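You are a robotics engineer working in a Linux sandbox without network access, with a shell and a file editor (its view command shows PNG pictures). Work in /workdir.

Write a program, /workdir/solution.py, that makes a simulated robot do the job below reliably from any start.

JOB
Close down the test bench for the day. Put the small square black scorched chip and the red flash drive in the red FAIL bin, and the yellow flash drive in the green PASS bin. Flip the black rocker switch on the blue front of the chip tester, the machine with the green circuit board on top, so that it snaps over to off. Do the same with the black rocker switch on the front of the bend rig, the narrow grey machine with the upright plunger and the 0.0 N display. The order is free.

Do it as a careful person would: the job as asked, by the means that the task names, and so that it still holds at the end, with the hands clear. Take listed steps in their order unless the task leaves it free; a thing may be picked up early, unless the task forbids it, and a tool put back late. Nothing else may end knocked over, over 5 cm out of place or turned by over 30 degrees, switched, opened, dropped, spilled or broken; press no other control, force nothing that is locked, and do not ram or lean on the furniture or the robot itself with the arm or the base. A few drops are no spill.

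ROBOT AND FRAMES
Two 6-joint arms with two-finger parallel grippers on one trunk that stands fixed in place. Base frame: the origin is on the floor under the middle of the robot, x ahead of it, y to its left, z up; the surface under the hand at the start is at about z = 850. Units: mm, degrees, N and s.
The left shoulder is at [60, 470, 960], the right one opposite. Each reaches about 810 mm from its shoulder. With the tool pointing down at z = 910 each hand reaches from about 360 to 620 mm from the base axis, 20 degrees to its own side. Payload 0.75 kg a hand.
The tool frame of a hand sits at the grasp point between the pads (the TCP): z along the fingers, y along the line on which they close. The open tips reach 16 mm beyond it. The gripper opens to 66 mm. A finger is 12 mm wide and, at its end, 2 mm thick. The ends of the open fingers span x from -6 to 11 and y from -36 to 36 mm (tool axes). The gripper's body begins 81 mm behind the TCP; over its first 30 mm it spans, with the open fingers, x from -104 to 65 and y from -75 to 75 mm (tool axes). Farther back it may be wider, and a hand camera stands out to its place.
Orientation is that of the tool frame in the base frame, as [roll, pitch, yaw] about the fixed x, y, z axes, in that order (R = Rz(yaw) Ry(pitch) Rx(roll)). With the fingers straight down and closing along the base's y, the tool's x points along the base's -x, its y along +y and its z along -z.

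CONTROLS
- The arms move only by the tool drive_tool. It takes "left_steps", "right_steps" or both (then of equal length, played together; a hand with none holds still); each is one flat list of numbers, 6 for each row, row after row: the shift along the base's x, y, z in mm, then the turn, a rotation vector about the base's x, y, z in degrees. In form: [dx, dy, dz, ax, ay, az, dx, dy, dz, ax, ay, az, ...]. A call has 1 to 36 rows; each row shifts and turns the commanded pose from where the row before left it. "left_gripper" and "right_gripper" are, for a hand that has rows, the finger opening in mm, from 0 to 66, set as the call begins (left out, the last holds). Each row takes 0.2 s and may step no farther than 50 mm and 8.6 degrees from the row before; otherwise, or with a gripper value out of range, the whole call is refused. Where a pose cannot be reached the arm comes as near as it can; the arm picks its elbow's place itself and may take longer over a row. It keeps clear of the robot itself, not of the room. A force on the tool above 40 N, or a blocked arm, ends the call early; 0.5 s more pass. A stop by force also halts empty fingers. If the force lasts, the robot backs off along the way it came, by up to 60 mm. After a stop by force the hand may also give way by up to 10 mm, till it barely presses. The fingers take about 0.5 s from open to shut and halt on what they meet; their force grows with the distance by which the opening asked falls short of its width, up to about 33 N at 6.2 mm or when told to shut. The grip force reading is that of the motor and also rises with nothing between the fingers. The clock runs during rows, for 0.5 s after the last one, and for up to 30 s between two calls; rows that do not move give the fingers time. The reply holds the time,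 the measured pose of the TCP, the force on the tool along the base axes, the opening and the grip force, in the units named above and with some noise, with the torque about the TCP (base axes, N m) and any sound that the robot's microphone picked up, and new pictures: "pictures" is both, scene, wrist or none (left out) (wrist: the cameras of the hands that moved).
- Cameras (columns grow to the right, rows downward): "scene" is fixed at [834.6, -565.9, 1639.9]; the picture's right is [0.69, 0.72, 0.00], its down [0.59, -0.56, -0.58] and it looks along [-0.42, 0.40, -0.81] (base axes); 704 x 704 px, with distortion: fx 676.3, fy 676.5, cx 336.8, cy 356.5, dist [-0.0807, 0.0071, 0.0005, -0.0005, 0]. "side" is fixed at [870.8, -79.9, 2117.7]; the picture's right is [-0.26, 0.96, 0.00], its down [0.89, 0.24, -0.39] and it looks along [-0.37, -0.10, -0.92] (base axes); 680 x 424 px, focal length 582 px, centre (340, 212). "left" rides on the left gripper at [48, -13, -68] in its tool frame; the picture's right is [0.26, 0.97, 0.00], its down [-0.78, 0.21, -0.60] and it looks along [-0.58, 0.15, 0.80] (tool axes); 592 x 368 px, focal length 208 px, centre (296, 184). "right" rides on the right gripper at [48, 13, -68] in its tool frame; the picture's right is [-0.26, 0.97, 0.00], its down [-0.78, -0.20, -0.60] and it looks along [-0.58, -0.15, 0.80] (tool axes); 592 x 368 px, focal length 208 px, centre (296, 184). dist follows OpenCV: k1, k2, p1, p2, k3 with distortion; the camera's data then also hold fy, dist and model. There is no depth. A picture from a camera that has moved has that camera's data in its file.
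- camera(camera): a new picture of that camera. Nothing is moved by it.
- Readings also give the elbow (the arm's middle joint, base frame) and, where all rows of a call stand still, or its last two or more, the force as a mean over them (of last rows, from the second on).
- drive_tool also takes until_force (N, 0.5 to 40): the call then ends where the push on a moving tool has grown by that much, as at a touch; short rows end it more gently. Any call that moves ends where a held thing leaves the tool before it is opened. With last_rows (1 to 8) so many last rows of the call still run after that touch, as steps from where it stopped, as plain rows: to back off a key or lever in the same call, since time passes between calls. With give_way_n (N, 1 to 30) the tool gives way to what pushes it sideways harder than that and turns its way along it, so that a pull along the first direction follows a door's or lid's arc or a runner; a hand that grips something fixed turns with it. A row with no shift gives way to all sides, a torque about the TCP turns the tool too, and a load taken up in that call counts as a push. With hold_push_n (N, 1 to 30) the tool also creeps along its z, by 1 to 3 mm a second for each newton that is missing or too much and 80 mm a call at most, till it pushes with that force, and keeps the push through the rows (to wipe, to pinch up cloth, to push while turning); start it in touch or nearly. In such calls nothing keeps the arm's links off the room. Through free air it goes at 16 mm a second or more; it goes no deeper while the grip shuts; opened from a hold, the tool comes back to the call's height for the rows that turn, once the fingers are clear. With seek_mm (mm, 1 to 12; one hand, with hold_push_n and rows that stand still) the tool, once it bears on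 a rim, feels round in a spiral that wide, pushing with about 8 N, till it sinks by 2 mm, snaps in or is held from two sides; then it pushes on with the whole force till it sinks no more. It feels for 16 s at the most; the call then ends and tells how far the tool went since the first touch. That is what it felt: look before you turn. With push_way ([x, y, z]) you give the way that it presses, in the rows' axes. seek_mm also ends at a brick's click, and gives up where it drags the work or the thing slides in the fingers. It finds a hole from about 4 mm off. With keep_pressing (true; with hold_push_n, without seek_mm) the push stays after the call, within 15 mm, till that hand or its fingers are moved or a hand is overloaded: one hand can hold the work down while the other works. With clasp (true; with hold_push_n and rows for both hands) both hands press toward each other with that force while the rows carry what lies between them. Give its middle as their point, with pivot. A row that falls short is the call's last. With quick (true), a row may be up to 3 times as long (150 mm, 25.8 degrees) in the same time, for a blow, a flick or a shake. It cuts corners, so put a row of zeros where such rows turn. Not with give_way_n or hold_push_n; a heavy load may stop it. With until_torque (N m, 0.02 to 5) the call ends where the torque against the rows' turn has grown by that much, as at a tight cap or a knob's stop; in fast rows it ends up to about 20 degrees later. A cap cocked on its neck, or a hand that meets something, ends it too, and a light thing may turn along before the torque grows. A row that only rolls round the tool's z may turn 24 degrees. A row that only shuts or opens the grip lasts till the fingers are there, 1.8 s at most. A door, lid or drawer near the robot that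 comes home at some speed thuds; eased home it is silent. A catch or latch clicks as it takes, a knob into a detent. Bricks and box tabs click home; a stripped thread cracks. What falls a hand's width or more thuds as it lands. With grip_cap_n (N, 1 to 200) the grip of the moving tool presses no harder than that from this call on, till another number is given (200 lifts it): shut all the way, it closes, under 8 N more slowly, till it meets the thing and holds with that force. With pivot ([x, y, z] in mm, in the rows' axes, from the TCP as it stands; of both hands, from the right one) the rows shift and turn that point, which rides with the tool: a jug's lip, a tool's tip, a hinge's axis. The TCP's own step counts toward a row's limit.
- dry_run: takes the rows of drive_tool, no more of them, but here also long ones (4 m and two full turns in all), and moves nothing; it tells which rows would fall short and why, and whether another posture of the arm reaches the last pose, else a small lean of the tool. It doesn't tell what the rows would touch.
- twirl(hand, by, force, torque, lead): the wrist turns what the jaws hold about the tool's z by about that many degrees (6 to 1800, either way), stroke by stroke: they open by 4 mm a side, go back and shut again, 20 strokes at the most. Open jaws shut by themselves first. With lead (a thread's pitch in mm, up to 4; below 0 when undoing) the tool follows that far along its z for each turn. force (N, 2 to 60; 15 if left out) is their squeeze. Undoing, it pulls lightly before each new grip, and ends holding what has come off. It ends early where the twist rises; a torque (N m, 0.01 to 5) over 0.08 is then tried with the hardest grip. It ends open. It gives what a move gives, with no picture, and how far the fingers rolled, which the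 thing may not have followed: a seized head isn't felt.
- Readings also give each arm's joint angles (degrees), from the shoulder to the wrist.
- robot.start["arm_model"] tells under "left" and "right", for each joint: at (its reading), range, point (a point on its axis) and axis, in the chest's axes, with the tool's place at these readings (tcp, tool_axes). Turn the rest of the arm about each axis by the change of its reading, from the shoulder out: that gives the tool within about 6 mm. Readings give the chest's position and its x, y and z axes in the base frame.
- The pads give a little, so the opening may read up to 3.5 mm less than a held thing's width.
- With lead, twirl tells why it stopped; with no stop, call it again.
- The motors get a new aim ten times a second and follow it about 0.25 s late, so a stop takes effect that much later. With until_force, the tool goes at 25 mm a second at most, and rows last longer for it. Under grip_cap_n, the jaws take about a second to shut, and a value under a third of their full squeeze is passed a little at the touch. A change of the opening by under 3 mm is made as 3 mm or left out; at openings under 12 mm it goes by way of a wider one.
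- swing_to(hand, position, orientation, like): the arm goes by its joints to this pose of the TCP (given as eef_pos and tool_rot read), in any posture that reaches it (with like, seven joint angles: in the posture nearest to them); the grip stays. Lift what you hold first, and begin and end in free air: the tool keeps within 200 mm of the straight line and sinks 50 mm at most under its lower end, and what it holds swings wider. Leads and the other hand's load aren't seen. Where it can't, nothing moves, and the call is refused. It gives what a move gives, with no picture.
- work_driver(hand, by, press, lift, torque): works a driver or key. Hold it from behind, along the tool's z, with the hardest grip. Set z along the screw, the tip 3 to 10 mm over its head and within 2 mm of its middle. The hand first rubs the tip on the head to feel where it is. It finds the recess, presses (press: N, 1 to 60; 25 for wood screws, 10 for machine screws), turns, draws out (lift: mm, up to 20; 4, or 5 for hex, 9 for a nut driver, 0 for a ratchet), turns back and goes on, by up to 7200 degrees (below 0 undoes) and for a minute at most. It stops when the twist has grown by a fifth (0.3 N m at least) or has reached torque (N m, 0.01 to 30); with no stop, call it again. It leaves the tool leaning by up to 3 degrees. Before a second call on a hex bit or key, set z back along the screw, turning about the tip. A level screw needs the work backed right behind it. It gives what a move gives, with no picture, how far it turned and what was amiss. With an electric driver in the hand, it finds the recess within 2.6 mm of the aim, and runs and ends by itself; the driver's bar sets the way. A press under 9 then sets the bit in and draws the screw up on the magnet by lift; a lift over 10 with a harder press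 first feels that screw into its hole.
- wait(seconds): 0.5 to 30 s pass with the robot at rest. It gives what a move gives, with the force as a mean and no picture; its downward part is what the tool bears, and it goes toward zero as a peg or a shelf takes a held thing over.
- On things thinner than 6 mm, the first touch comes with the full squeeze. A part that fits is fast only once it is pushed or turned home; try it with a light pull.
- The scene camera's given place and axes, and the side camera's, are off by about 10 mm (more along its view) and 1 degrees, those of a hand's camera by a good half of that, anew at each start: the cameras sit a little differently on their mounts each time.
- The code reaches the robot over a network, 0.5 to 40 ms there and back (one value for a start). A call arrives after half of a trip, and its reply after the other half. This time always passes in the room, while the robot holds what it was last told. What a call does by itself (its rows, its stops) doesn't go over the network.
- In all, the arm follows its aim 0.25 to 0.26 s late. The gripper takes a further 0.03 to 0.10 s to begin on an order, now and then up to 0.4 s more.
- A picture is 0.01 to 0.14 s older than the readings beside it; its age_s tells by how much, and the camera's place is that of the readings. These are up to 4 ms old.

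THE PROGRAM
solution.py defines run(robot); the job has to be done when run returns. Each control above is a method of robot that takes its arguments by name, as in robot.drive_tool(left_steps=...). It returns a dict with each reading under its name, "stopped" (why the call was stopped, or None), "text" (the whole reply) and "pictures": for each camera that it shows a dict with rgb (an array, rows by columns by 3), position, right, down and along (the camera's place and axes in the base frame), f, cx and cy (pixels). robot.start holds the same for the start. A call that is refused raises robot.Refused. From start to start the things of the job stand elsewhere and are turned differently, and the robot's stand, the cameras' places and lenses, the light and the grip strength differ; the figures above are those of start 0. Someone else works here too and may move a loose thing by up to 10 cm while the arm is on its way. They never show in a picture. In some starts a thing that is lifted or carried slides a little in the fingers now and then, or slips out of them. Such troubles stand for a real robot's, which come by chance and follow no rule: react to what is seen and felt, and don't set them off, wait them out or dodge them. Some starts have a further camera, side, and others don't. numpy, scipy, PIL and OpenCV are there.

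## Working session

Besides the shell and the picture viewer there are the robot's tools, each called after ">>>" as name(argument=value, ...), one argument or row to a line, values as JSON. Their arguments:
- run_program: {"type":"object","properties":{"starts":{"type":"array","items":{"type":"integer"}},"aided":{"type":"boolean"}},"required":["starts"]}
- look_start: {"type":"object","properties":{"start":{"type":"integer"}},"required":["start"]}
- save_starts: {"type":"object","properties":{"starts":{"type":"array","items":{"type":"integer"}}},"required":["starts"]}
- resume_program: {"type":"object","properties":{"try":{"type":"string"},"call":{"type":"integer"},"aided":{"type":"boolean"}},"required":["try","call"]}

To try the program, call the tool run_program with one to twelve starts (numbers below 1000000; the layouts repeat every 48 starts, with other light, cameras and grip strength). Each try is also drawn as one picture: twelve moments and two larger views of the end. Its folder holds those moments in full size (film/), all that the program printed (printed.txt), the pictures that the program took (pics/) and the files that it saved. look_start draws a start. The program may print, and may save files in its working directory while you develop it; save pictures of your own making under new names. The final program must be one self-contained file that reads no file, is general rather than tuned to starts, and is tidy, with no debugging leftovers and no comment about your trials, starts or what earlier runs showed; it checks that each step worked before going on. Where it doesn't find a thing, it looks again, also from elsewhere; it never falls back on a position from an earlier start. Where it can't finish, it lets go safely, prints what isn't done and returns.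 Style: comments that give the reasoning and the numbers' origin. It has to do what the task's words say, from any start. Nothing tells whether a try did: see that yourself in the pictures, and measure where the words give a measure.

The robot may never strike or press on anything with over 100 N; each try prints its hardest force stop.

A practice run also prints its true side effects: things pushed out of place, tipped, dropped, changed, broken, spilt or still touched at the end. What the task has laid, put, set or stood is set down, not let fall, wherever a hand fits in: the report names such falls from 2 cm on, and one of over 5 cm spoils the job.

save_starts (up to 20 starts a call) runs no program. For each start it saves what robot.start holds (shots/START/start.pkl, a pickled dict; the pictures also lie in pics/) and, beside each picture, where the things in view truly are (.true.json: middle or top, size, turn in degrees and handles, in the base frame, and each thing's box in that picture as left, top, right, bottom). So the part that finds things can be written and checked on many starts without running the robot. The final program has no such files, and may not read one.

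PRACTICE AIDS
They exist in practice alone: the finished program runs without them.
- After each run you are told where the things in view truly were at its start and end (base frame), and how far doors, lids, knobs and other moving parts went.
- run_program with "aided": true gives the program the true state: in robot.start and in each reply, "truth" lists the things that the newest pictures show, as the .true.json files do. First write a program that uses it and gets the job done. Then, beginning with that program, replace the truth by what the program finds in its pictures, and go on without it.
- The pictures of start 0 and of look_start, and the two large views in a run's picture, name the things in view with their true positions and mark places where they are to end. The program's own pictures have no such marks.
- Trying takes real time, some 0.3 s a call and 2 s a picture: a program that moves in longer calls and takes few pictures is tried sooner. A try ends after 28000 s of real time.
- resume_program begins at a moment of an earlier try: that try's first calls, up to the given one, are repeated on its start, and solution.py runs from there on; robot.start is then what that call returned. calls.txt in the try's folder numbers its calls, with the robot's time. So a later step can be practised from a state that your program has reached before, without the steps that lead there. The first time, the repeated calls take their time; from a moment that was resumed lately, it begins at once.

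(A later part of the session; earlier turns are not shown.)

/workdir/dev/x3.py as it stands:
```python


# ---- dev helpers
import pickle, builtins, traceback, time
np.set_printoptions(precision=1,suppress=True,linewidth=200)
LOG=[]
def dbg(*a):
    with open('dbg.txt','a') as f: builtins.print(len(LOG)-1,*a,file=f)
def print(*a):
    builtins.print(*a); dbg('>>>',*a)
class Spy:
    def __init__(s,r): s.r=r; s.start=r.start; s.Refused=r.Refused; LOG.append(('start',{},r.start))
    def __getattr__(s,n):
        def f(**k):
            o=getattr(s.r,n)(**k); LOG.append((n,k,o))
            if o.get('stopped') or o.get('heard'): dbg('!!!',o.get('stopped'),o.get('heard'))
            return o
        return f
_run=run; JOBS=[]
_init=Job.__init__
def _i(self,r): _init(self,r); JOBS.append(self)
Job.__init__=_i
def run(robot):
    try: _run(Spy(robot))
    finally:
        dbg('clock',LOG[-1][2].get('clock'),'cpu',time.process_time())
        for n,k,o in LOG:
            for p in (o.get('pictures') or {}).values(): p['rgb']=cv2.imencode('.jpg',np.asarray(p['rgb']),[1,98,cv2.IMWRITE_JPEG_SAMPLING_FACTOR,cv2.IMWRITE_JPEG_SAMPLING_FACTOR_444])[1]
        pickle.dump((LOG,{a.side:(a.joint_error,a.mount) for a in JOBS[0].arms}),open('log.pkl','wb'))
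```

```bash
cd /workdir && ls; cat mk.sh; wc -l parts/*; ls runs | tail -30
```

```text
__pycache__
dev
mk.sh
parts
pics
runs
shots
solution.py
start0
v
cd /workdir; cat parts/p*.py dev/x3.py > solution.py; python3 -m py_compile solution.py
  231 parts/p1_core.py
  158 parts/p2_calib.py
  184 parts/p3a_see.py
  125 parts/p3b_panel.py
  115 parts/p4_arm.py
  308 parts/p5_plan.py
  565 parts/p6_job.py
 1686 total
011_start33
011_start5
011_start8
012_start5
013_start10
013_start11
013_start12
013_start13
013_start14
013_start5
014_start14
015_start13
015_start14
016_start13
016_start14
017_start11
017_start14
018_start15
018_start16
018_start17
018_start18
019_start16
019_start19
019_start20
020_start23
020_start25
020_start26
021_start23
021_start27
021_start29
```

```bash
cd /workdir && cat parts/p1_core.py parts/p2_calib.py parts/p3a_see.py
```

```text
"""Close down the test bench: sort a chip and two flash drives into bins, switch two machines off.

The arms' readings are some degrees off, so each arm first calibrates itself from a few pictures
of the bench and of its own fingers. After that, every thing is looked at again from close by,
right before the hand touches it, and again afterwards to check the result.
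Units are mm, degrees and N. A pose is a pair (position, rotation matrix) in the base frame.
"""
import re
from dataclasses import dataclass, replace
from functools import cached_property
from itertools import combinations, product

import cv2
import numpy as np
from scipy.optimize import least_squares, minimize
from scipy.spatial.transform import Rotation

BENCH = 850.0  # height of the bench top, as given with the job
UP = np.array([0.0, 0.0, 1.0])


# ---------------------------------------------------------------- geometry

def turn(vector):
    """Rotation matrix of a rotation vector in degrees."""
    return Rotation.from_rotvec(vector, degrees=True).as_matrix()


def turn_between(start, end):
    """Rotation vector, about the base axes, that takes one orientation to another."""
    return Rotation.from_matrix(end @ start.T).as_rotvec(degrees=True)


def rot_z(angle):
    c, s = np.cos(np.radians(angle)), np.sin(np.radians(angle))
    return np.array([[c, -s, 0], [s, c, 0], [0, 0, 1]])


def rot_y(angle):
    c, s = np.cos(np.radians(angle)), np.sin(np.radians(angle))
    return np.array([[c, 0, s], [0, 1, 0], [-s, 0, c]])


def bearing(vector):
    return np.degrees(np.arctan2(vector[1], vector[0]))


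def tool_turn(yaw, lean=0.0, toward=None):
    """Fingers down, the camera looking out along `yaw`, the tips swung by `lean` to `toward`."""
    toward = yaw if toward is None else toward
    return rot_z(toward) @ rot_y(-lean) @ rot_z(yaw - toward) @ rot_y(180)


def given_camera(picture):
    """The camera pose that comes with a picture; its axes are rounded, so square them up."""
    u, _, v = np.linalg.svd(np.array([picture[k] for k in ("right", "down", "along")], float).T)
    return np.array(picture["position"], float), u @ v


def pixels(points, camera, lens):
    """Array coordinates of points in a picture; what lies behind the lens lands far outside."""
    local = (points - camera[0]) @ camera[1]
    depth = np.maximum(local[..., 2], 1e-3)
    x, y = local[..., 0] / depth, local[..., 1] / depth
    if lens.get("dist") is not None:
        k1, k2, p1, p2, k3 = lens["dist"]
        r = np.minimum(x * x + y * y, 1.5)  # the polynomial folds back far outside the picture
        gain = 1 + r * (k1 + r * (k2 + r * k3))
        x, y = (x * gain + 2 * p1 * x * y + p2 * (r + 2 * x * x),
                y * gain + p1 * (r + 2 * y * y) + 2 * p2 * x * y)
    uv = np.stack([lens["f"] * x + lens["cx"], lens.get("fy", lens["f"]) * y + lens["cy"]], -1)
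    return np.clip(uv - 0.5, -3e3, 3e3)


def lookup(image, uv):
    """Bilinear values at a 2-D array of array coordinates; zero outside the image."""
    return cv2.remap(image, uv.astype(np.float32), None, cv2.INTER_LINEAR)


def level_grid(low, high, step, z):
    """Points of a level rectangle: rows run along x, columns along y."""
    x, y = np.meshgrid(np.arange(low[0], high[0], step), np.arange(low[1], high[1], step),
                       indexing="ij")
    return np.dstack([x, y, np.full_like(x, z)])


def ramp(value, low, high):
    return np.clip((value - low) / (high - low), 0, 1).astype(np.float32)


def blur(image, sigma):
    return cv2.GaussianBlur(image, (0, 0), sigma)


# ---------------------------------------------------------------- the arm's build

# Link lengths from robot.start["arm_model"]. Joints here: waist, shoulder, elbow, forearm roll,
# wrist pitch, wrist roll, all zero with the arm pointing straight up.
SHOULDER = {"left": np.array([60.0, 470.0, 960.0]), "right": np.array([60.0, -470.0, 960.0])}
JOINT_SIGN = {"left": np.array([-1, 1, 1, -1, 1, -1]), "right": np.ones(6)}
UPPER_ARM = np.array([59.55, 0.0, 300.0])
FOREARM = 300.0
HAND = 199.7
UPPER_LENGTH = np.linalg.norm(UPPER_ARM)
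STRETCHED = UPPER_LENGTH + FOREARM  # shoulder to wrist with a straight elbow
OPEN = 66.0

# A finger in the tool frame, y counted outward from its pad, measured in the hand cameras'
# pictures. Its three straight outline edges (inner, tip, outer) each run with the finger on the
# same side; hull and root enclose all of it.
TIP = np.array([2.5, 0.0, 16.0])
FINGER_EDGES = np.array([[[-3.9, 0.45, 14.9], [-26.0, 6.4, -46.1]],
                         [[7.2, 0.35, 16.2], [-2.4, 0.25, 16.0]],
                         [[15.8, 22.3, -31.1], [6.2, 2.45, 14.9]]])
FINGER_HULL = np.array([[-3, 0, 16], [8, 0, 16], [7, 3, 16], [-27, 5, -48], [27, 5, -49],
                        [17, 25, -31], [19, 33, -39], [20, 33, -47], [-22, 34, -44]])
FINGER_ROOT = np.array(list(product((-30, 25), (4, 27), (-50, -72))))


def forward(side, q):
    R = rot_z(q[0]) @ rot_y(q[1])
    elbow = SHOULDER[side] + R @ UPPER_ARM
    R = R @ rot_y(q[2])
    wrist = elbow + FOREARM * R[:, 2]
    R = R @ rot_z(q[3]) @ rot_y(q[4]) @ rot_z(q[5])
    return wrist + HAND * R[:, 2], R


def stretch(side, pose):
    """How far the wrist is from the shoulder."""
    return np.linalg.norm(pose[0] - HAND * pose[1][:, 2] - SHOULDER[side])


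def inverse(side, pose):
    """Joints for a pose, elbow up and forearm not flipped; a straight arm where it is too far."""
    w = pose[0] - HAND * pose[1][:, 2] - SHOULDER[side]
    d = min(np.linalg.norm(w), STRETCHED - 1e-3)
    crank = np.degrees(np.arctan2(UPPER_ARM[0], UPPER_ARM[2]))
    lift = np.arccos((UPPER_LENGTH ** 2 + d * d - FOREARM ** 2) / (2 * UPPER_LENGTH * d))
    bend = np.arccos((d * d - UPPER_LENGTH ** 2 - FOREARM ** 2) / (2 * UPPER_LENGTH * FOREARM))
    waist = bearing(w)
    shoulder = np.degrees(np.arctan2(np.hypot(w[0], w[1]), w[2]) - lift) - crank
    elbow = np.degrees(bend) + crank
    M = (rot_z(waist) @ rot_y(shoulder + elbow)).T @ pose[1]
    roll = (bearing(M[:, 2]) + 90) % 180 - 90
    M = rot_z(roll).T @ M
    pitch = np.degrees(np.arctan2(M[0, 2], M[2, 2]))
    return np.array([waist, shoulder, elbow, roll, pitch, bearing((rot_y(pitch).T @ M)[:, 0])])


def on_fingers(points, opening):
    """Points of one finger, placed on both fingers of a gripper with this opening."""
    points = points + [0, opening / 2, 0]
    return np.array([points * [1, -1, 1], points])


@dataclass
class Reading:
    """What one reply says about one arm."""
    side: str
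    joints: np.ndarray
    pose: tuple
    opening: float
    picture: dict

    @classmethod
    def of(cls, side, reply):
        joints = np.delete(reply[side + "_joint angles"], 2) * JOINT_SIGN[side]  # third is a dummy
        R = Rotation.from_euler("xyz", reply[side + "_tool_rot"], degrees=True).as_matrix()
        return cls(side, joints, (np.array(reply[side + "_eef_pos"], float), R),
                   reply[side + "_grip_width"], (reply.get("pictures") or {}).get(side))

    def true_pose(self, joint_error):
        """The read pose, which is finer than the read joints, moved by the joints' errors."""
        p0, R0 = forward(self.side, self.joints)
        p1, R1 = forward(self.side, self.joints + joint_error)
        return self.pose[0] + p1 - p0, R1 @ R0.T @ self.pose[1]


def mounted(tool, mount):
    """Pose of a camera that sits at `mount` in the frame of the tool."""
    return tool[0] + tool[1] @ mount[0], tool[1] @ mount[1]


def nudged(pose, change):
    return pose[0] + change[:3], turn(change[3:]) @ pose[1]


# ---------------------------------------------------------------- pictures

class View:
    """A picture, the pose of its camera, and which of its pixels the fingers leave free."""

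    def __init__(self, picture, camera=None, free=None, mat=None, hand=None):
        self.lens, self.hand = picture, hand
        self.rgb = np.asarray(picture["rgb"], np.float32)
        self.camera = camera or given_camera(picture)
        self.free = np.ones(self.rgb.shape[:2], np.float32) if free is None else free
        self.mat = mat  # the colour of the bench mat in this camera, if it is known already

    @cached_property
    def shades(self):
        return shade(blur(self.rgb, 0.6))

    @cached_property
    def classes(self):
        return colour_classes(self.rgb, mat_colour([self]) if self.mat is None else self.mat)

    def sample(self, image, points):
        """Values of `image` at a grid of points, and whether the picture shows each point."""
        uv = pixels(points, self.camera, self.lens)
        return lookup(image, uv), lookup(self.free, uv) > 0.99

    def grain(self, points):
        """Length on a level surface that one pixel covers there."""
        ray = points - self.camera[0]
        return (ray ** 2).sum(-1) / np.maximum(-ray[..., 2], 1) / self.lens["f"]


def hand_view(reading, joint_error, mount, mat=None, load=None):
    """View through a hand camera; the fingers, their load and four pixels round them are masked."""
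    free = np.ones(reading.picture["rgb"].shape[:2], np.uint8)
    parts = [*on_fingers(FINGER_HULL, reading.opening), *on_fingers(FINGER_ROOT, reading.opening)]
    if load:
        parts.append(np.vstack([load.outline, load.outline + load.kind.size[2] * load.up]))
    for part in parts:
        outline = cv2.convexHull(pixels(part, mount, reading.picture).round().astype(np.int32))
        cv2.fillConvexPoly(free, outline, 0)
        cv2.polylines(free, [outline], True, 0, 8)
    camera = mounted(reading.true_pose(joint_error), mount)
    return View(reading.picture, camera, free.astype(np.float32), mat, reading.side)


# ---------------------------------------------------------------- self-calibration

def fit_mount(readings, mount):
    """Where the camera truly sits on the hand, from the outline of the fingers.

    All readings have one opening, so the fingers stay dark in every picture while the room
    behind them changes: a bright percentile of the stack leaves a clean silhouette.
    """
    lens, opening = readings[0].picture, readings[0].opening
    green = np.percentile([r.picture["rgb"][..., 1] for r in readings], 75, axis=0)
    light = blur(np.log(green + 20).astype(np.float32), 0.7)
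    spans = [np.linspace(0.06, 1, 14), np.linspace(0.25, 0.75, 4), np.linspace(0.08, 1, 10)]

    def edge_points(ahead):
        points = [a + (s + ahead) * (b - a) for (a, b), span in zip(FINGER_EDGES, spans)
                  for s in span]
        return on_fingers(np.array(points), opening).reshape(-1, 3)

    points = edge_points(0)
    way = pixels(edge_points(0.01), mount, lens) - pixels(points, mount, lens)
    outward = way[:, ::-1] * [-1, 1] / np.linalg.norm(way, axis=1)[:, None]
    outward[:len(points) // 2] *= -1  # the mirrored finger

    # The mount is off by about 5 mm: try every shift within three times that.
    shifts = np.array(list(product(np.arange(-15, 15.1, 1.25), repeat=3)))
    uv = pixels(points - shifts[:, None], mount, lens)
    soft = blur(light, 1.3)
    inner, outer = lookup(soft, uv - 3 * outward), lookup(soft, uv + 3 * outward)
    rise = np.where((inner > 0) & (outer > 0), np.clip(outer - inner, -0.4, 0.4), 0)
    change = np.r_[shifts[rise.mean(1).argmax()], 0, 0, 0]

    for reach in (6, 4, 3):
        uv = pixels(points, nudged(mount, change), lens)
        across = np.arange(-reach, reach + 0.1, 0.25)
        line = uv[:, None] + across[:, None] * outward[:, None]
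        inner = lookup(light, line - 0.75 * outward[:, None])
        outer = lookup(light, line + 0.75 * outward[:, None])
        rise = np.where((inner > 0) & (outer > 0), outer - inner, 0)
        edge, good = line[np.arange(len(uv)), rise.argmax(1)], rise.max(1) > 0.12

        def misfit(x):
            off = ((pixels(points, nudged(mount, x), lens) - edge) * outward).sum(1)
            return np.r_[off[good] / 0.5, x / [6, 6, 6, 0.4, 0.4, 0.4]]

        change = least_squares(misfit, change, loss="cauchy").x
    fitting = np.sum(np.abs(misfit(change)[:-6]) < 2)
    return nudged(mount, change) if fitting > 0.6 * len(points) else None


PATCH = 16  # cells from the middle of a compared patch to its edge


def print_map(view, grid):
    """The bench as it looks, and where it is seen well enough for sharp detail to be compared."""
    image, shown = view.sample(view.rgb, grid)
    usable = (shown & (view.grain(grid) < 3.0)).astype(np.uint8)
    return blur(image, 1.0), cv2.erode(usable, np.ones((2 * PATCH + 1,) * 2), borderValue=0)


def mottle_map(view, grid):
    """The faint mottling of the bare mat: finer than shadows and glare, coarser than the noise."""
    light, shown = view.sample(view.shades.mean(2), grid)
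    bare = (view.sample(view.classes["mat"], grid)[0] > 0.7) & shown & (view.grain(grid) < 3.0)
    bare = cv2.erode(bare.astype(np.float32), np.ones((7, 7)))
    fine, coarse = (blur(light * bare, s) / np.maximum(blur(bare, s), 1e-3) for s in (1.0, 4.0))
    usable = cv2.blur(bare, (2 * PATCH + 1,) * 2, borderType=cv2.BORDER_CONSTANT) > 0.6
    return np.clip(fine - coarse, -0.015, 0.015) * bare, usable.astype(np.uint8)


# What there is to compare: its map, cell size, height, least correlation, fewest matches in two
# pictures, and their scatter in mm. Boards, 2 mm thick, give the best matches where they lie.
TEXTURES = ((print_map, 1.0, BENCH + 2.3, 0.8, 12, 0.7), (mottle_map, 2.0, BENCH, 0.45, 6, 1.5))


def find_patches(first, second, mask, reach, least, fewest):
    """Rows of (row, column in one map, row, column in another) that show the same spot."""
    mask = cv2.copyMakeBorder(mask[PATCH:-PATCH, PATCH:-PATCH], *[PATCH] * 4, cv2.BORDER_CONSTANT)
    grey = first.mean(2) if first.ndim == 3 else first
    corners = cv2.goodFeaturesToTrack(grey, 50, 0.01, 14, blockSize=9, mask=mask)
    pairs = []
    for col, row in [] if corners is None else corners[:, 0].astype(int):
        patch = first[row - PATCH:row + PATCH + 1, col - PATCH:col + PATCH + 1]
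        top, left = max(row - PATCH - reach, 0), max(col - PATCH - reach, 0)
        window = second[top:row + PATCH + reach + 1, left:col + PATCH + reach + 1]
        score = cv2.matchTemplate(window, patch, cv2.TM_CCOEFF_NORMED)
        i, j = np.unravel_index(score.argmax(), score.shape)
        if score[i, j] > least and 0 < i < score.shape[0] - 1 and 0 < j < score.shape[1] - 1:
            fine = [0.5 * (lo - hi) / min(lo - 2 * mid + hi, -1e-6)  # top of a parabola
                    for lo, mid, hi in (score[i - 1:i + 2, j], score[i, j - 1:j + 2])]
            pairs.append([row, col, top + PATCH + i + fine[0], left + PATCH + j + fine[1]])
    if len(pairs) < fewest:
        return None
    # Tall things, shadows and the boards' repeating pattern do not follow one common warp.
    pairs = np.array(pairs)
    warp, agree = cv2.estimateAffine2D(pairs[:, :2].copy(), pairs[:, 2:].copy(),
                                       ransacReprojThreshold=2.0)
    return pairs[agree[:, 0] > 0] if warp is not None and agree.sum() >= fewest else None


def match_bench(views, centre, reach):
    """Camera rays to the same spots: (two views, their rays, the spots' height, their scatter).

    Each picture is unwarped onto the bench; a patch of one is then found again in another
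    within `reach` mm, whatever the two camera poses were.
    """
    matches = []
    for unwarp, step, level, least, fewest, scatter in TEXTURES:
        grid = level_grid(centre - [260, 380], centre + [200, 380], step, level)
        maps = [unwarp(view, grid) for view in views]
        for a, b in combinations(range(len(views)), 2):
            (first, usable_a), (second, usable_b) = maps[a], maps[b]
            pairs = find_patches(first, second, usable_a & usable_b, int(reach / step), least,
                                 fewest)
            if pairs is not None:
                rays = [(grid[0, 0] + step * np.c_[cells, np.zeros(len(cells))] - view.camera[0])
                        @ view.camera[1]
                        for view, cells in ((views[a], pairs[:, :2]), (views[b], pairs[:, 2:]))]
                matches.append(((a, b), rays, level, scatter))
    return matches


def fit_joint_errors(readings, mount, centre):
    """Constant errors of the six joints that make all pictures of the bench agree.

    Returns them with the number of matched spots that fit. The job puts the errors at a few
    degrees, mostly in the light wrist; each picture may also be off by a little play of its own.
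    The waist's error stays unknown: it turns all that this arm sees and does alike.
    """
    spread = np.r_[0.01, 0.7, 1, 3, 2.5, 2.5, np.tile([0.7] * 3 + [0.15] * 3, len(readings))]
    x, fitting = np.zeros(len(spread)), 0
    views = [hand_view(reading, x[:6], mount) for reading in readings]

    def gaps(x):
        cameras = [nudged(mounted(reading.true_pose(x[:6]), mount), play)
                   for reading, play in zip(readings, x[6:].reshape(-1, 6))]
        result = []
        for pair, both_rays, level, scatter in matches:
            spots = []
            for (origin, R), rays in zip([cameras[i] for i in pair], both_rays):
                rays = rays @ R.T
                spots.append(origin + rays * (level - origin[2]) / rays[:, 2:])
            result.append((spots[0] - spots[1])[:, :2] / scatter)
        return np.vstack(result)

    for reach in (40, 16, 8):
        for view, reading in zip(views, readings):
            view.camera = mounted(reading.true_pose(x[:6]), mount)
        matches = match_bench(views, centre, reach)
        if not matches:
            break
        for slack in (reach / 2, reach / 4, reach / 8):  # false matches count less and less
            weight = 1 / np.hypot(1, np.linalg.norm(gaps(x), axis=1, keepdims=True) / slack)
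            x = least_squares(lambda x: np.r_[(weight * gaps(x)).ravel(), x / spread], x,
                              x_scale=spread, max_nfev=3).x
        fitting = int(np.sum(np.linalg.norm(gaps(x), axis=1) < 2))
    return x[:6], fitting


# ---------------------------------------------------------------- finding loose things

@dataclass(frozen=True)
class Kind:
    """A box-shaped thing, and the nested rectangles that it shows from above.

    A zone is (length, width, colour class, least share of that class), from the inside out;
    a minus before the class means anything else. Sizes are measured in unwarped pictures.
    """
    name: str
    size: tuple  # length, width, height
    step: float  # cell size that still resolves the zones
    zones: tuple
    overturned: tuple = ()  # other sets of zones, for how it may lie after a fall


def drive_kind(colour):
    """A pale label on a coloured body with plain back and sides; the size leaves out the plug."""
    around = (61, 35, "-" + colour, 0.45)
    return Kind(colour + " flash drive", (46, 19, 9), 1.5,
                ((33, 12, "pale", 0.3), (45, 19, colour, 0.25), around),
                tuple(((44, width, colour, 0.4), around) for width in (17, 8)))


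def bin_kind(name, colour):
    return Kind(name, (160, 110, 50), 5.0,
                ((160, 110, colour, 0.45), (188, 138, "-" + colour, 0.6)))


# A fallen chip may show its plain green underside, or lie among the small chips of a test board.
CHIP = Kind("scorched chip", (27, 27, 3), 2.5, ((25, 25, "black", 0.4), (47, 47, "ground", 0.65)),
            (((26, 26, "leaf", 0.45), (42, 42, "-leaf", 0.4)),
             ((24, 24, "black", 0.4), (36, 36, "-black", 0.4))))
RED_DRIVE, YELLOW_DRIVE = drive_kind("red"), drive_kind("yellow")
FAIL_BIN, PASS_BIN = bin_kind("FAIL bin", "red"), bin_kind("PASS bin", "leaf")
BINS = (FAIL_BIN, PASS_BIN)
LABEL_ON_RED = ((33, 12, "pale", 0.3), (47, 27, "red", 0.5))  # the red drive in the red bin
BIN_FLOOR = BENCH + 3.0
# A whole thing scores 0.7 to 0.9, and what looks most like one (the end of a black handle) up to
# 0.65. Less will do to know a thing again near its last place, or to be worth a closer look.
CERTAIN, SURE, PLAUSIBLE = 0.68, 0.6, 0.42
MAT_COLOUR = np.array([60.0, 115.0, 98.0], np.float32)  # the bench mat under white light
WORK_AREA = (np.array([170.0, -850.0]), np.array([820.0, 850.0]))  # all that the arms can reach


@dataclass
class Found:
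    kind: Kind
    place: np.ndarray  # middle of its footprint, x and y
    yaw: float  # direction of its length
    score: float  # 1 for a whole, sharp outline
    floor: float = BENCH
    view: View = None
    within: Kind = None  # the bin that the same picture shows it in


def mat_colour(views):
    """The mat fills much of every wide picture, so it serves as the white balance."""
    samples = [view.sample(view.rgb, level_grid(*WORK_AREA, 8.0, BENCH)) for view in views]
    colours = np.vstack([colours[shown] for colours, shown in samples])
    r, g, b = colours.T
    teal = colours[(g > 1.25 * r) & (b > 0.7 * g) & (b < 1.12 * g) & (g > 30)]
    return np.median(teal, axis=0) if len(teal) > 50 else MAT_COLOUR


def surroundings(image):
    """Median, over a patch far larger than the chip, of an image that runs from 0 to 1."""
    small = (np.clip(cv2.resize(image, None, fx=0.25, fy=0.25), 0, 1) * 255).astype(np.uint8)
    return cv2.resize(cv2.medianBlur(small, 41), image.shape[::-1]) / 255


def colour_classes(rgb, mat):
    """Maps from 0 to 1 of how well each pixel fits each colour class."""
    gain = MAT_COLOUR / mat
    # Glare greys the mat, which is no colour cast: take over only part of the red ratio.
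    gain[0] = np.sqrt(gain[0] * gain[1] * gain[1] / gain[2])
    r, g, b = (blur(rgb, 0.6) * gain).transpose(2, 0, 1)
    bright = np.maximum(np.maximum(r, g), b) + 8  # 8 levels keep noise down in the dark
    vivid = (bright - 8 - np.minimum(np.minimum(r, g), b)) / bright
    green = (g - r) / bright
    blueness = (b - r) / np.maximum(g - r, 4)  # 0.7 on the mat, whatever the glare
    lit = np.maximum(surroundings(bright / 400) * 400, MAT_COLOUR[1])
    classes = {
        "red": ramp((r - g) / bright, 0.12, 0.32) * ramp((g - b) / bright, 0.25, 0.12),
        "yellow": ramp((g - b) / bright, 0.15, 0.38) * ramp(r / (g + 1), 0.75, 0.95),
        "leaf": ramp(green, 0.04, 0.12) * ramp(blueness, 0.58, 0.33),
        "mat": ramp(green, 0.08, 0.2) * ramp(np.abs(blueness - 0.7), 0.35, 0.2),
        "pale": ramp(vivid, 0.38, 0.2) * ramp(bright, 90, 130),
        # In glare the chip is as bright as the mat, but it stays the duller of the two.
        "black": ramp(vivid / (surroundings(vivid) + 0.02), 0.8, 0.45)
        * ramp(bright / lit, 1.5, 1.1),
    }
    ground = np.max([classes[colour] for colour in ("mat", "red", "leaf")], axis=0)
    return classes | {"ground": ground * (1 - classes["black"])}


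def box_kernel(length, width, yaw, step, size):
    """Soft-edged mask of a turned rectangle, on a square grid of `size` cells."""
    x, y = np.meshgrid(*[(np.arange(size) - size // 2) * step] * 2, indexing="ij")
    c, s = np.cos(np.radians(yaw)), np.sin(np.radians(yaw))
    outside = np.maximum(np.abs(c * x + s * y) - length / 2, np.abs(c * y - s * x) - width / 2)
    return ramp(outside, step / 2, -step / 2)


def evidence(view, kind, colour, grid):
    """One colour class over a grid on the floor, for a thing this high; a half where unseen."""
    layers = []
    # Unwarped at the level of its foot, a bin smears away from the camera, and at the level of
    # its rim toward it; what both have in common is its exact footprint.
    for height in [kind.size[2]] + [0] * (kind in BINS):
        points = grid + height * UP
        layer, shown = view.sample(view.classes[colour.lstrip("-")], points)
        layers.append(np.where(shown & (view.grain(points) < 2.3 * kind.step), layer, 0.5))
    layer = np.min(layers, axis=0).astype(np.float32)
    return 1 - layer if colour.startswith("-") else layer


def search_box(view, kind, zones, low, high, floor, step, yaws, avoid=()):
    """Best place and yaw of a thing. All zones must fit, so their scores multiply."""
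    rim = int(np.hypot(*zones[-1][:2]) / 2 / step) + 1
    grid = level_grid(low - rim * step, high + (rim + 1) * step, step, floor)
    maps = [evidence(view, kind, zone[2], grid) for zone in zones]
    places = grid[rim:-rim, rim:-rim, :2]
    allowed = np.ones(places.shape[:2], np.float32)
    for place in avoid:
        allowed *= np.linalg.norm(places - place, axis=2) > kind.size[0]
    best = None
    for yaw in yaws:
        score, inner = allowed, 0
        for (length, width, _, least), layer in zip(zones, maps):
            box = box_kernel(length, width, yaw, step, 2 * rim + 1)
            share = cv2.matchTemplate(layer, (box - inner) / np.sum(box - inner), cv2.TM_CCORR)
            score, inner = score * ramp(share, least, 1), box
        cell = np.unravel_index(score.argmax(), score.shape)
        fit = float(score[cell]) ** (1 / len(zones))
        if best is None or fit > best.score:
            best = Found(kind, places[cell], yaw, fit, floor, view)
    return best


def find_thing(view, kind, near=None, radius=0.0, floor=BENCH, zones=None, avoid=()):
    """The best fit for a thing in one view, within `radius` of `near` or anywhere in reach."""
    low, high = WORK_AREA if near is None else (near - radius, near + radius)
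    zones, step = zones or kind.zones, kind.step
    yaws = np.arange(0, 90 if kind is CHIP else 180, 10.0)
    coarse = search_box(view, kind, zones, low, high, floor, step, yaws, avoid)
    if coarse.score == 0:
        return coarse
    return search_box(view, kind, zones, coarse.place - 1.5 * step, coarse.place + 1.5 * step,
                      floor, step / 5, coarse.yaw + np.arange(-9, 9.1, 1.0))


def in_frame_of(thing, points):
    """Level coordinates of points along and across a thing."""
    return (points[..., :2] - thing.place) @ rot_z(thing.yaw)[:2, :2]


def beyond_outline(thing, points):
    """How far points lie outside a thing's footprint; below zero inside it."""
    return np.max(np.abs(in_frame_of(thing, points)) - np.array(thing.kind.size[:2]) / 2, axis=-1)


def bin_is_there(view, box):
    """Whether the part of a bin that a close view shows is where it was measured before."""
    grid = level_grid(box.place - 130, box.place + 130, 3.0, BENCH)
    colour, beyond = evidence(view, box.kind, box.kind.zones[0][2], grid), beyond_outline(box, grid)
    seen = colour != 0.5
    inside, outside = colour[seen & (beyond < -8)], colour[seen & (beyond > 8) & (beyond < 25)]
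    return len(inside) > 60 and inside.mean() > 0.65 and np.sum(outside) < 20 + 0.15 * len(outside)


def shows_floor(view, box, place):
    """Whether a place lies in a bin, and the line of sight to it passes inside the rim."""
    sight = view.camera[0] - np.r_[place, BIN_FLOOR]
    at_rim = place + sight[:2] * min((BENCH + box.kind.size[2] - BIN_FLOOR) / sight[2], 1)
    return beyond_outline(box, place) < -5 and beyond_outline(box, at_rim) < 0


def mat_share(view, points, unseen=1.0):
    """Share of some points on the bench that is bare mat."""
    mat, shown = view.sample(view.classes["mat"], points.reshape(1, -1, 3))
    return np.mean(np.where(shown, mat, unseen))
```

```bash
cd /workdir && cat parts/p3b_panel.py parts/p4_arm.py
```

```text
# ---------------------------------------------------------------- finding the switches

@dataclass(frozen=True)
class Machine:
    """A front panel as a drawing, measured in pictures that were unwarped onto its plane.

    Each shape is (left, right, bottom, top, how far it stands out, colour), counted from the
    middle of the rocker; later ones cover earlier ones. Squares are drawn as discs, and a shape
    without a colour is left out of the comparison because its look changes.
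    """
    name: str
    level: float  # the rocker's pivot above the bench
    display: tuple  # left, right, bottom, top of the lettering that goes out with the power
    shapes: tuple


INK, STEEL, MAT = (35, 36, 36), (135, 135, 135), (45, 85, 70)
TESTER = Machine("chip tester", 38.0, (-246, -180, 0, 20), (
    (-160, 37, -38, -32, 0, MAT), (-160, 37, -33, 47, 0, STEEL),
    (-160, 30.5, -27.5, 40.5, 0, (35, 55, 80)), (-150, -92, -22, 30, 0, None),  # the dial
    (-14, 14, 22.5, 27.5, 0, (110, 120, 135)), (-56, -32, -7.5, -2.5, 0, (110, 120, 135)),
    (-53.5, -34.5, 1.5, 20.5, 4, (50, 150, 75)), (-12.5, 12.5, -18.5, 18.5, 2, INK)))
RIG = Machine("bend rig", 33.0, (-141, -75, 1, 17), (
    (-154, 29, -33, -25, 0, MAT), (-154, 29, -25, 37, 0, (175, 175, 170)),
    (-152, -64, -8, 26, 0, INK), (-149, -67, -5, 23, 0, (135, 150, 135)),
    (-142, -72, -1, 19, 0, None), (-13, 13, 22, 27, 0, (115, 115, 112)),
    (-52.5, -29.5, -0.5, 22.5, 1, (85, 90, 85)), (-50.5, -31.5, 1.5, 20.5, 3, (220, 220, 215)),
    (-12.5, 12.5, -18.5, 18.5, 2, INK)))


@dataclass
class Panel:
    machine: Machine
    place: np.ndarray  # middle of the rocker on the panel's face, x, y and z
    yaw: float  # direction into the panel
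    score: float


def shade(rgb):
    """On a log scale, a change of light only adds a constant."""
    return np.log(np.asarray(rgb, np.float32) + 12)


def drawing(machine, step, left):
    """Points of a panel (into it, to the left, up) right of `left`, and their shades."""
    fine = 0.5
    u, z = np.meshgrid(np.arange(left, 40, fine), np.arange(-40, 50, fine))
    paint, known, out = np.zeros(u.shape + (3,), np.float32), np.zeros(u.shape), np.zeros(u.shape)
    for u0, u1, z0, z1, proud, colour in machine.shapes:
        du, dz = (2 * u - u0 - u1) / (u1 - u0), (2 * z - z0 - z1) / (z1 - z0)
        inside = (np.hypot(du, dz) if u1 - u0 == z1 - z0 else np.maximum(abs(du), abs(dz))) < 1
        paint[inside], known[inside], out[inside] = shade(colour or 0), bool(colour), proud
    soft = blur(known, step / fine / 2)
    paint = blur(paint * known[..., None], step / fine / 2) / np.maximum(soft, 1e-3)[..., None]
    keep = np.zeros(u.shape, bool)
    keep[::int(step / fine), ::int(step / fine)] = True
    keep &= soft > 0.75
    return np.c_[-out[keep], -u[keep], z[keep]], paint[keep]


def likeness(views, points, paint):
    """How like the drawing each row of points looks: a correlation of shades for each view.

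    A view counts by the share of the panel that it shows, and a glimpse alone scores low.
    """
    total, weight = 0, 0
    for view in views:
        seen, shown = view.sample(view.shades, points)
        w = shown[..., None] / np.maximum(3 * shown.sum(1), 1)[:, None, None]
        a, b = (x - (w * x).sum((1, 2), keepdims=True) for x in (seen, paint))
        ab, aa, bb = ((w * x).sum((1, 2)) for x in (a * b, a * a, b * b))
        share = shown.mean(1) ** 2
        total, weight = total + share * ab / np.sqrt((aa + 0.01) * (bb + 0.01)), weight + share
    return total / np.maximum(weight, 0.3 * len(views) ** 0.5)


def refine_panel(views, panel, step=3.0, left=-160.0, yaw_too=True):
    """Shift, and unless told otherwise turn, a panel's drawing till it fits best."""
    points, paint = drawing(panel.machine, step, left)

    def moved(x):
        return panel.place + x[:3], panel.yaw + (x[3] / 2 if yaw_too else 0)

    def cost(x):
        place, yaw = moved(x)
        # The calibration gets heights right to about 3 mm; this keeps depth and height apart.
        doubt = 0.002 * ((place[2] - BENCH - panel.machine.level) / 3) ** 2
        return doubt - likeness(views, (place + points @ rot_z(yaw).T)[None], paint)[0]

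    n = 4 if yaw_too else 3
    start = np.r_[np.zeros((1, n)), 2 * step * np.eye(n)]
    fit = minimize(cost, start[0], method="Nelder-Mead",
                   options={"initial_simplex": start, "xatol": 0.1, "fatol": 1e-4})
    return Panel(panel.machine, *moved(fit.x), -fit.fun)


def find_panel(views, machine, low=(560, -900), high=(900, 900)):
    """Search a machine's front, which faces the robot, between two corners on the bench."""
    points, paint = drawing(machine, 8.0, -160)
    places = level_grid(low, high, 8.0, BENCH + machine.level)
    score = np.array([likeness(views, row[:, None] + points, paint) for row in places])
    peaks = np.argwhere(score == cv2.dilate(score, np.ones((7, 7))))
    peaks = sorted(map(tuple, peaks), key=lambda cell: -score[cell])[:3]
    tries = [refine_panel(views, Panel(machine, places[cell], 0.0, 0.0), 6.0) for cell in peaks]
    return refine_panel(views, max(tries, key=lambda panel: panel.score))


def on_panel(panel, u, z):
    """Points of a panel's face, u to the right of the rocker's middle and z above it."""
    return panel.place + np.stack([np.zeros_like(u), -u, z], -1) @ rot_z(panel.yaw).T


def lettering(view, panel):
    """Contrast of fine strokes on a machine's display, or None where it is mostly hidden."""
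    u0, u1, z0, z1 = panel.machine.display
    points = on_panel(panel, *np.meshgrid(np.arange(u0, u1, 1.0), np.arange(z0, z1, 1.0)))
    light, shown = view.sample(view.shades[..., 1], points)
    whole = shown.all(axis=0)
    if whole.mean() < 0.6:
        return None
    # Letters change from column to column; the frame and glare hardly do.
    columns = blur(light[:, whole], 1.0)
    return float(np.median(np.std(columns - cv2.blur(columns, (15, 1)), axis=1)))


# ---------------------------------------------------------------- moving an arm

STILL = np.zeros(6)  # a row that only lets time pass


def rows_between(a, b, pace):
    """Equal rows from one pose to another, none longer than `pace` mm or 8 degrees."""
    step = np.r_[b[0] - a[0], turn_between(a[1], b[1])]
    n = int(max(np.linalg.norm(step[:3]) / pace, np.linalg.norm(step[3:]) / 8)) + 1
    return [step / n] * n


class Setback(Exception):
    """A step did not work out. The hand draws back, and the job goes on from a fresh look."""


class Arm:
    """One arm, steered by its true pose: the reading, corrected by the calibration.

    The soft joints rest up to 2 cm off their command, so every move is given as a step from
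    where the hand is, and is followed by corrections where the place matters.
    """

    def __init__(self, robot, side):
        self.robot, self.side = robot, side
        self.reply, self.reading = robot.start, Reading.of(side, robot.start)
        (p, R), camera = self.reading.pose, given_camera(self.reading.picture)
        self.mount = R.T @ (camera[0] - p), R.T @ camera[1]
        self.joint_error = np.zeros(6)
        self.calibrated = False
        self.mat = None  # the bench mat's colour in this hand's camera
        self.panels = {}  # the machines' fronts as this arm has measured them
        self.grip, self.load = OPEN, None
        self.ground = 0.0  # how much higher than expected the fingers last met the bench
        self.clicked, self.hardest = False, 0.0  # what a push has sounded and felt like

    @property
    def pose(self):
        return self.reading.true_pose(self.joint_error)

    def drive(self, rows, grip=None, **options):
        """Play rows; tells why they were stopped, or None."""
        if grip is not None or self.reply.get("stopped"):  # a stop also halts the fingers
            self.grip = self.grip if grip is None else float(grip)
            options[self.side + "_gripper"] = self.grip
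        for first in range(0, len(rows), 36):
            options[self.side + "_steps"] = np.ravel(rows[first:first + 36]).astype(float).tolist()
            self.reply = self.robot.drive_tool(**options)
            self.reading = Reading.of(self.side, self.reply)
            self.clicked |= "click" in str(self.reply.get("heard"))
            if self.reply["stopped"]:
                force = re.search(r"at (\d+) N", self.reply["stopped"])
                self.hardest = max(self.hardest, float(force[1]) if force else 0)
                break
        return self.reply["stopped"]

    def follow(self, path, pace=35.0, **options):
        """Go through a list of poses on straight lines, `pace` mm a row."""
        rows = [row for a, b in zip([self.pose] + path, path) for row in rows_between(a, b, pace)]
        return self.drive(rows + [STILL], **options)

    def sweep(self, goal):
        """A straight line to `goal` on which the hand turns as the joints would turn it, so the
        wrist never takes the short way through its end stop."""
        start, end = self.reading.joints + self.joint_error, inverse(self.side, goal)
        here = self.pose[0]
        n = int(np.abs(end - start).max() / 20) + 1
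        return [(here + s * (goal[0] - here), forward(self.side, start + s * (end - start))[1])
                for s in np.arange(1, n) / n] + [goal]

    def miss(self, goal):
        """How far off the hand is, in mm or degrees, whichever is more."""
        p, R = self.pose
        return max(np.linalg.norm(goal[0] - p), np.linalg.norm(turn_between(R, goal[1])))

    def settle(self, goal, within, tries=3):
        for _ in range(tries):
            if self.miss(goal) > within:
                self.follow([goal], pace=10)

    def land(self, goal, touch):
        """Go down to `goal`, with `touch` on till the hand bears; tells how high it ended.

        Going down freely, friction reads as up to 8 N and may hold the hand 2 cm behind its
        command. So a touch is more force with some trailing, or much trailing near the goal.
        Near its shoulder the arm is as stiff as 4 N a mm, and takes shorter steps.
        """
        step = np.interp(np.hypot(*(goal[0] - SHOULDER[self.side])[:2]), (300, 500), (1.5, 3))
        stopped = self.follow([goal], pace=5)
        trailing = max(self.pose[0][2] - goal[0][2], 0)
        for _ in range(16):
            height = self.pose[0][2] - goal[0][2]
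            pushed = self.reply[self.side + "_wrist_force"][2] > 11
            bears = trailing > (1 if pushed else 18 + 2 * max(height, 0))
            if stopped or bears or height < 3 and not touch:
                break
            stopped = self.drive([[0, 0, -step, 0, 0, 0], STILL])
            trailing = max(trailing + step - height + self.pose[0][2] - goal[0][2], 0)
        return self.pose[0][2] - goal[0][2]

        """Move the fingers; a stop by force halts them, so they may need telling again."""
        for _ in range(3):
            if not self.drive([STILL] * 4, grip=opening):
                break

    def look(self):
        """A picture from the hand at rest. It is older than its reading, so wait a row first."""
        self.drive([STILL], pictures="wrist")
        return self.view(self.reading)

    def view(self, reading):
        return hand_view(reading, self.joint_error, self.mount, self.mat, self.load)
```

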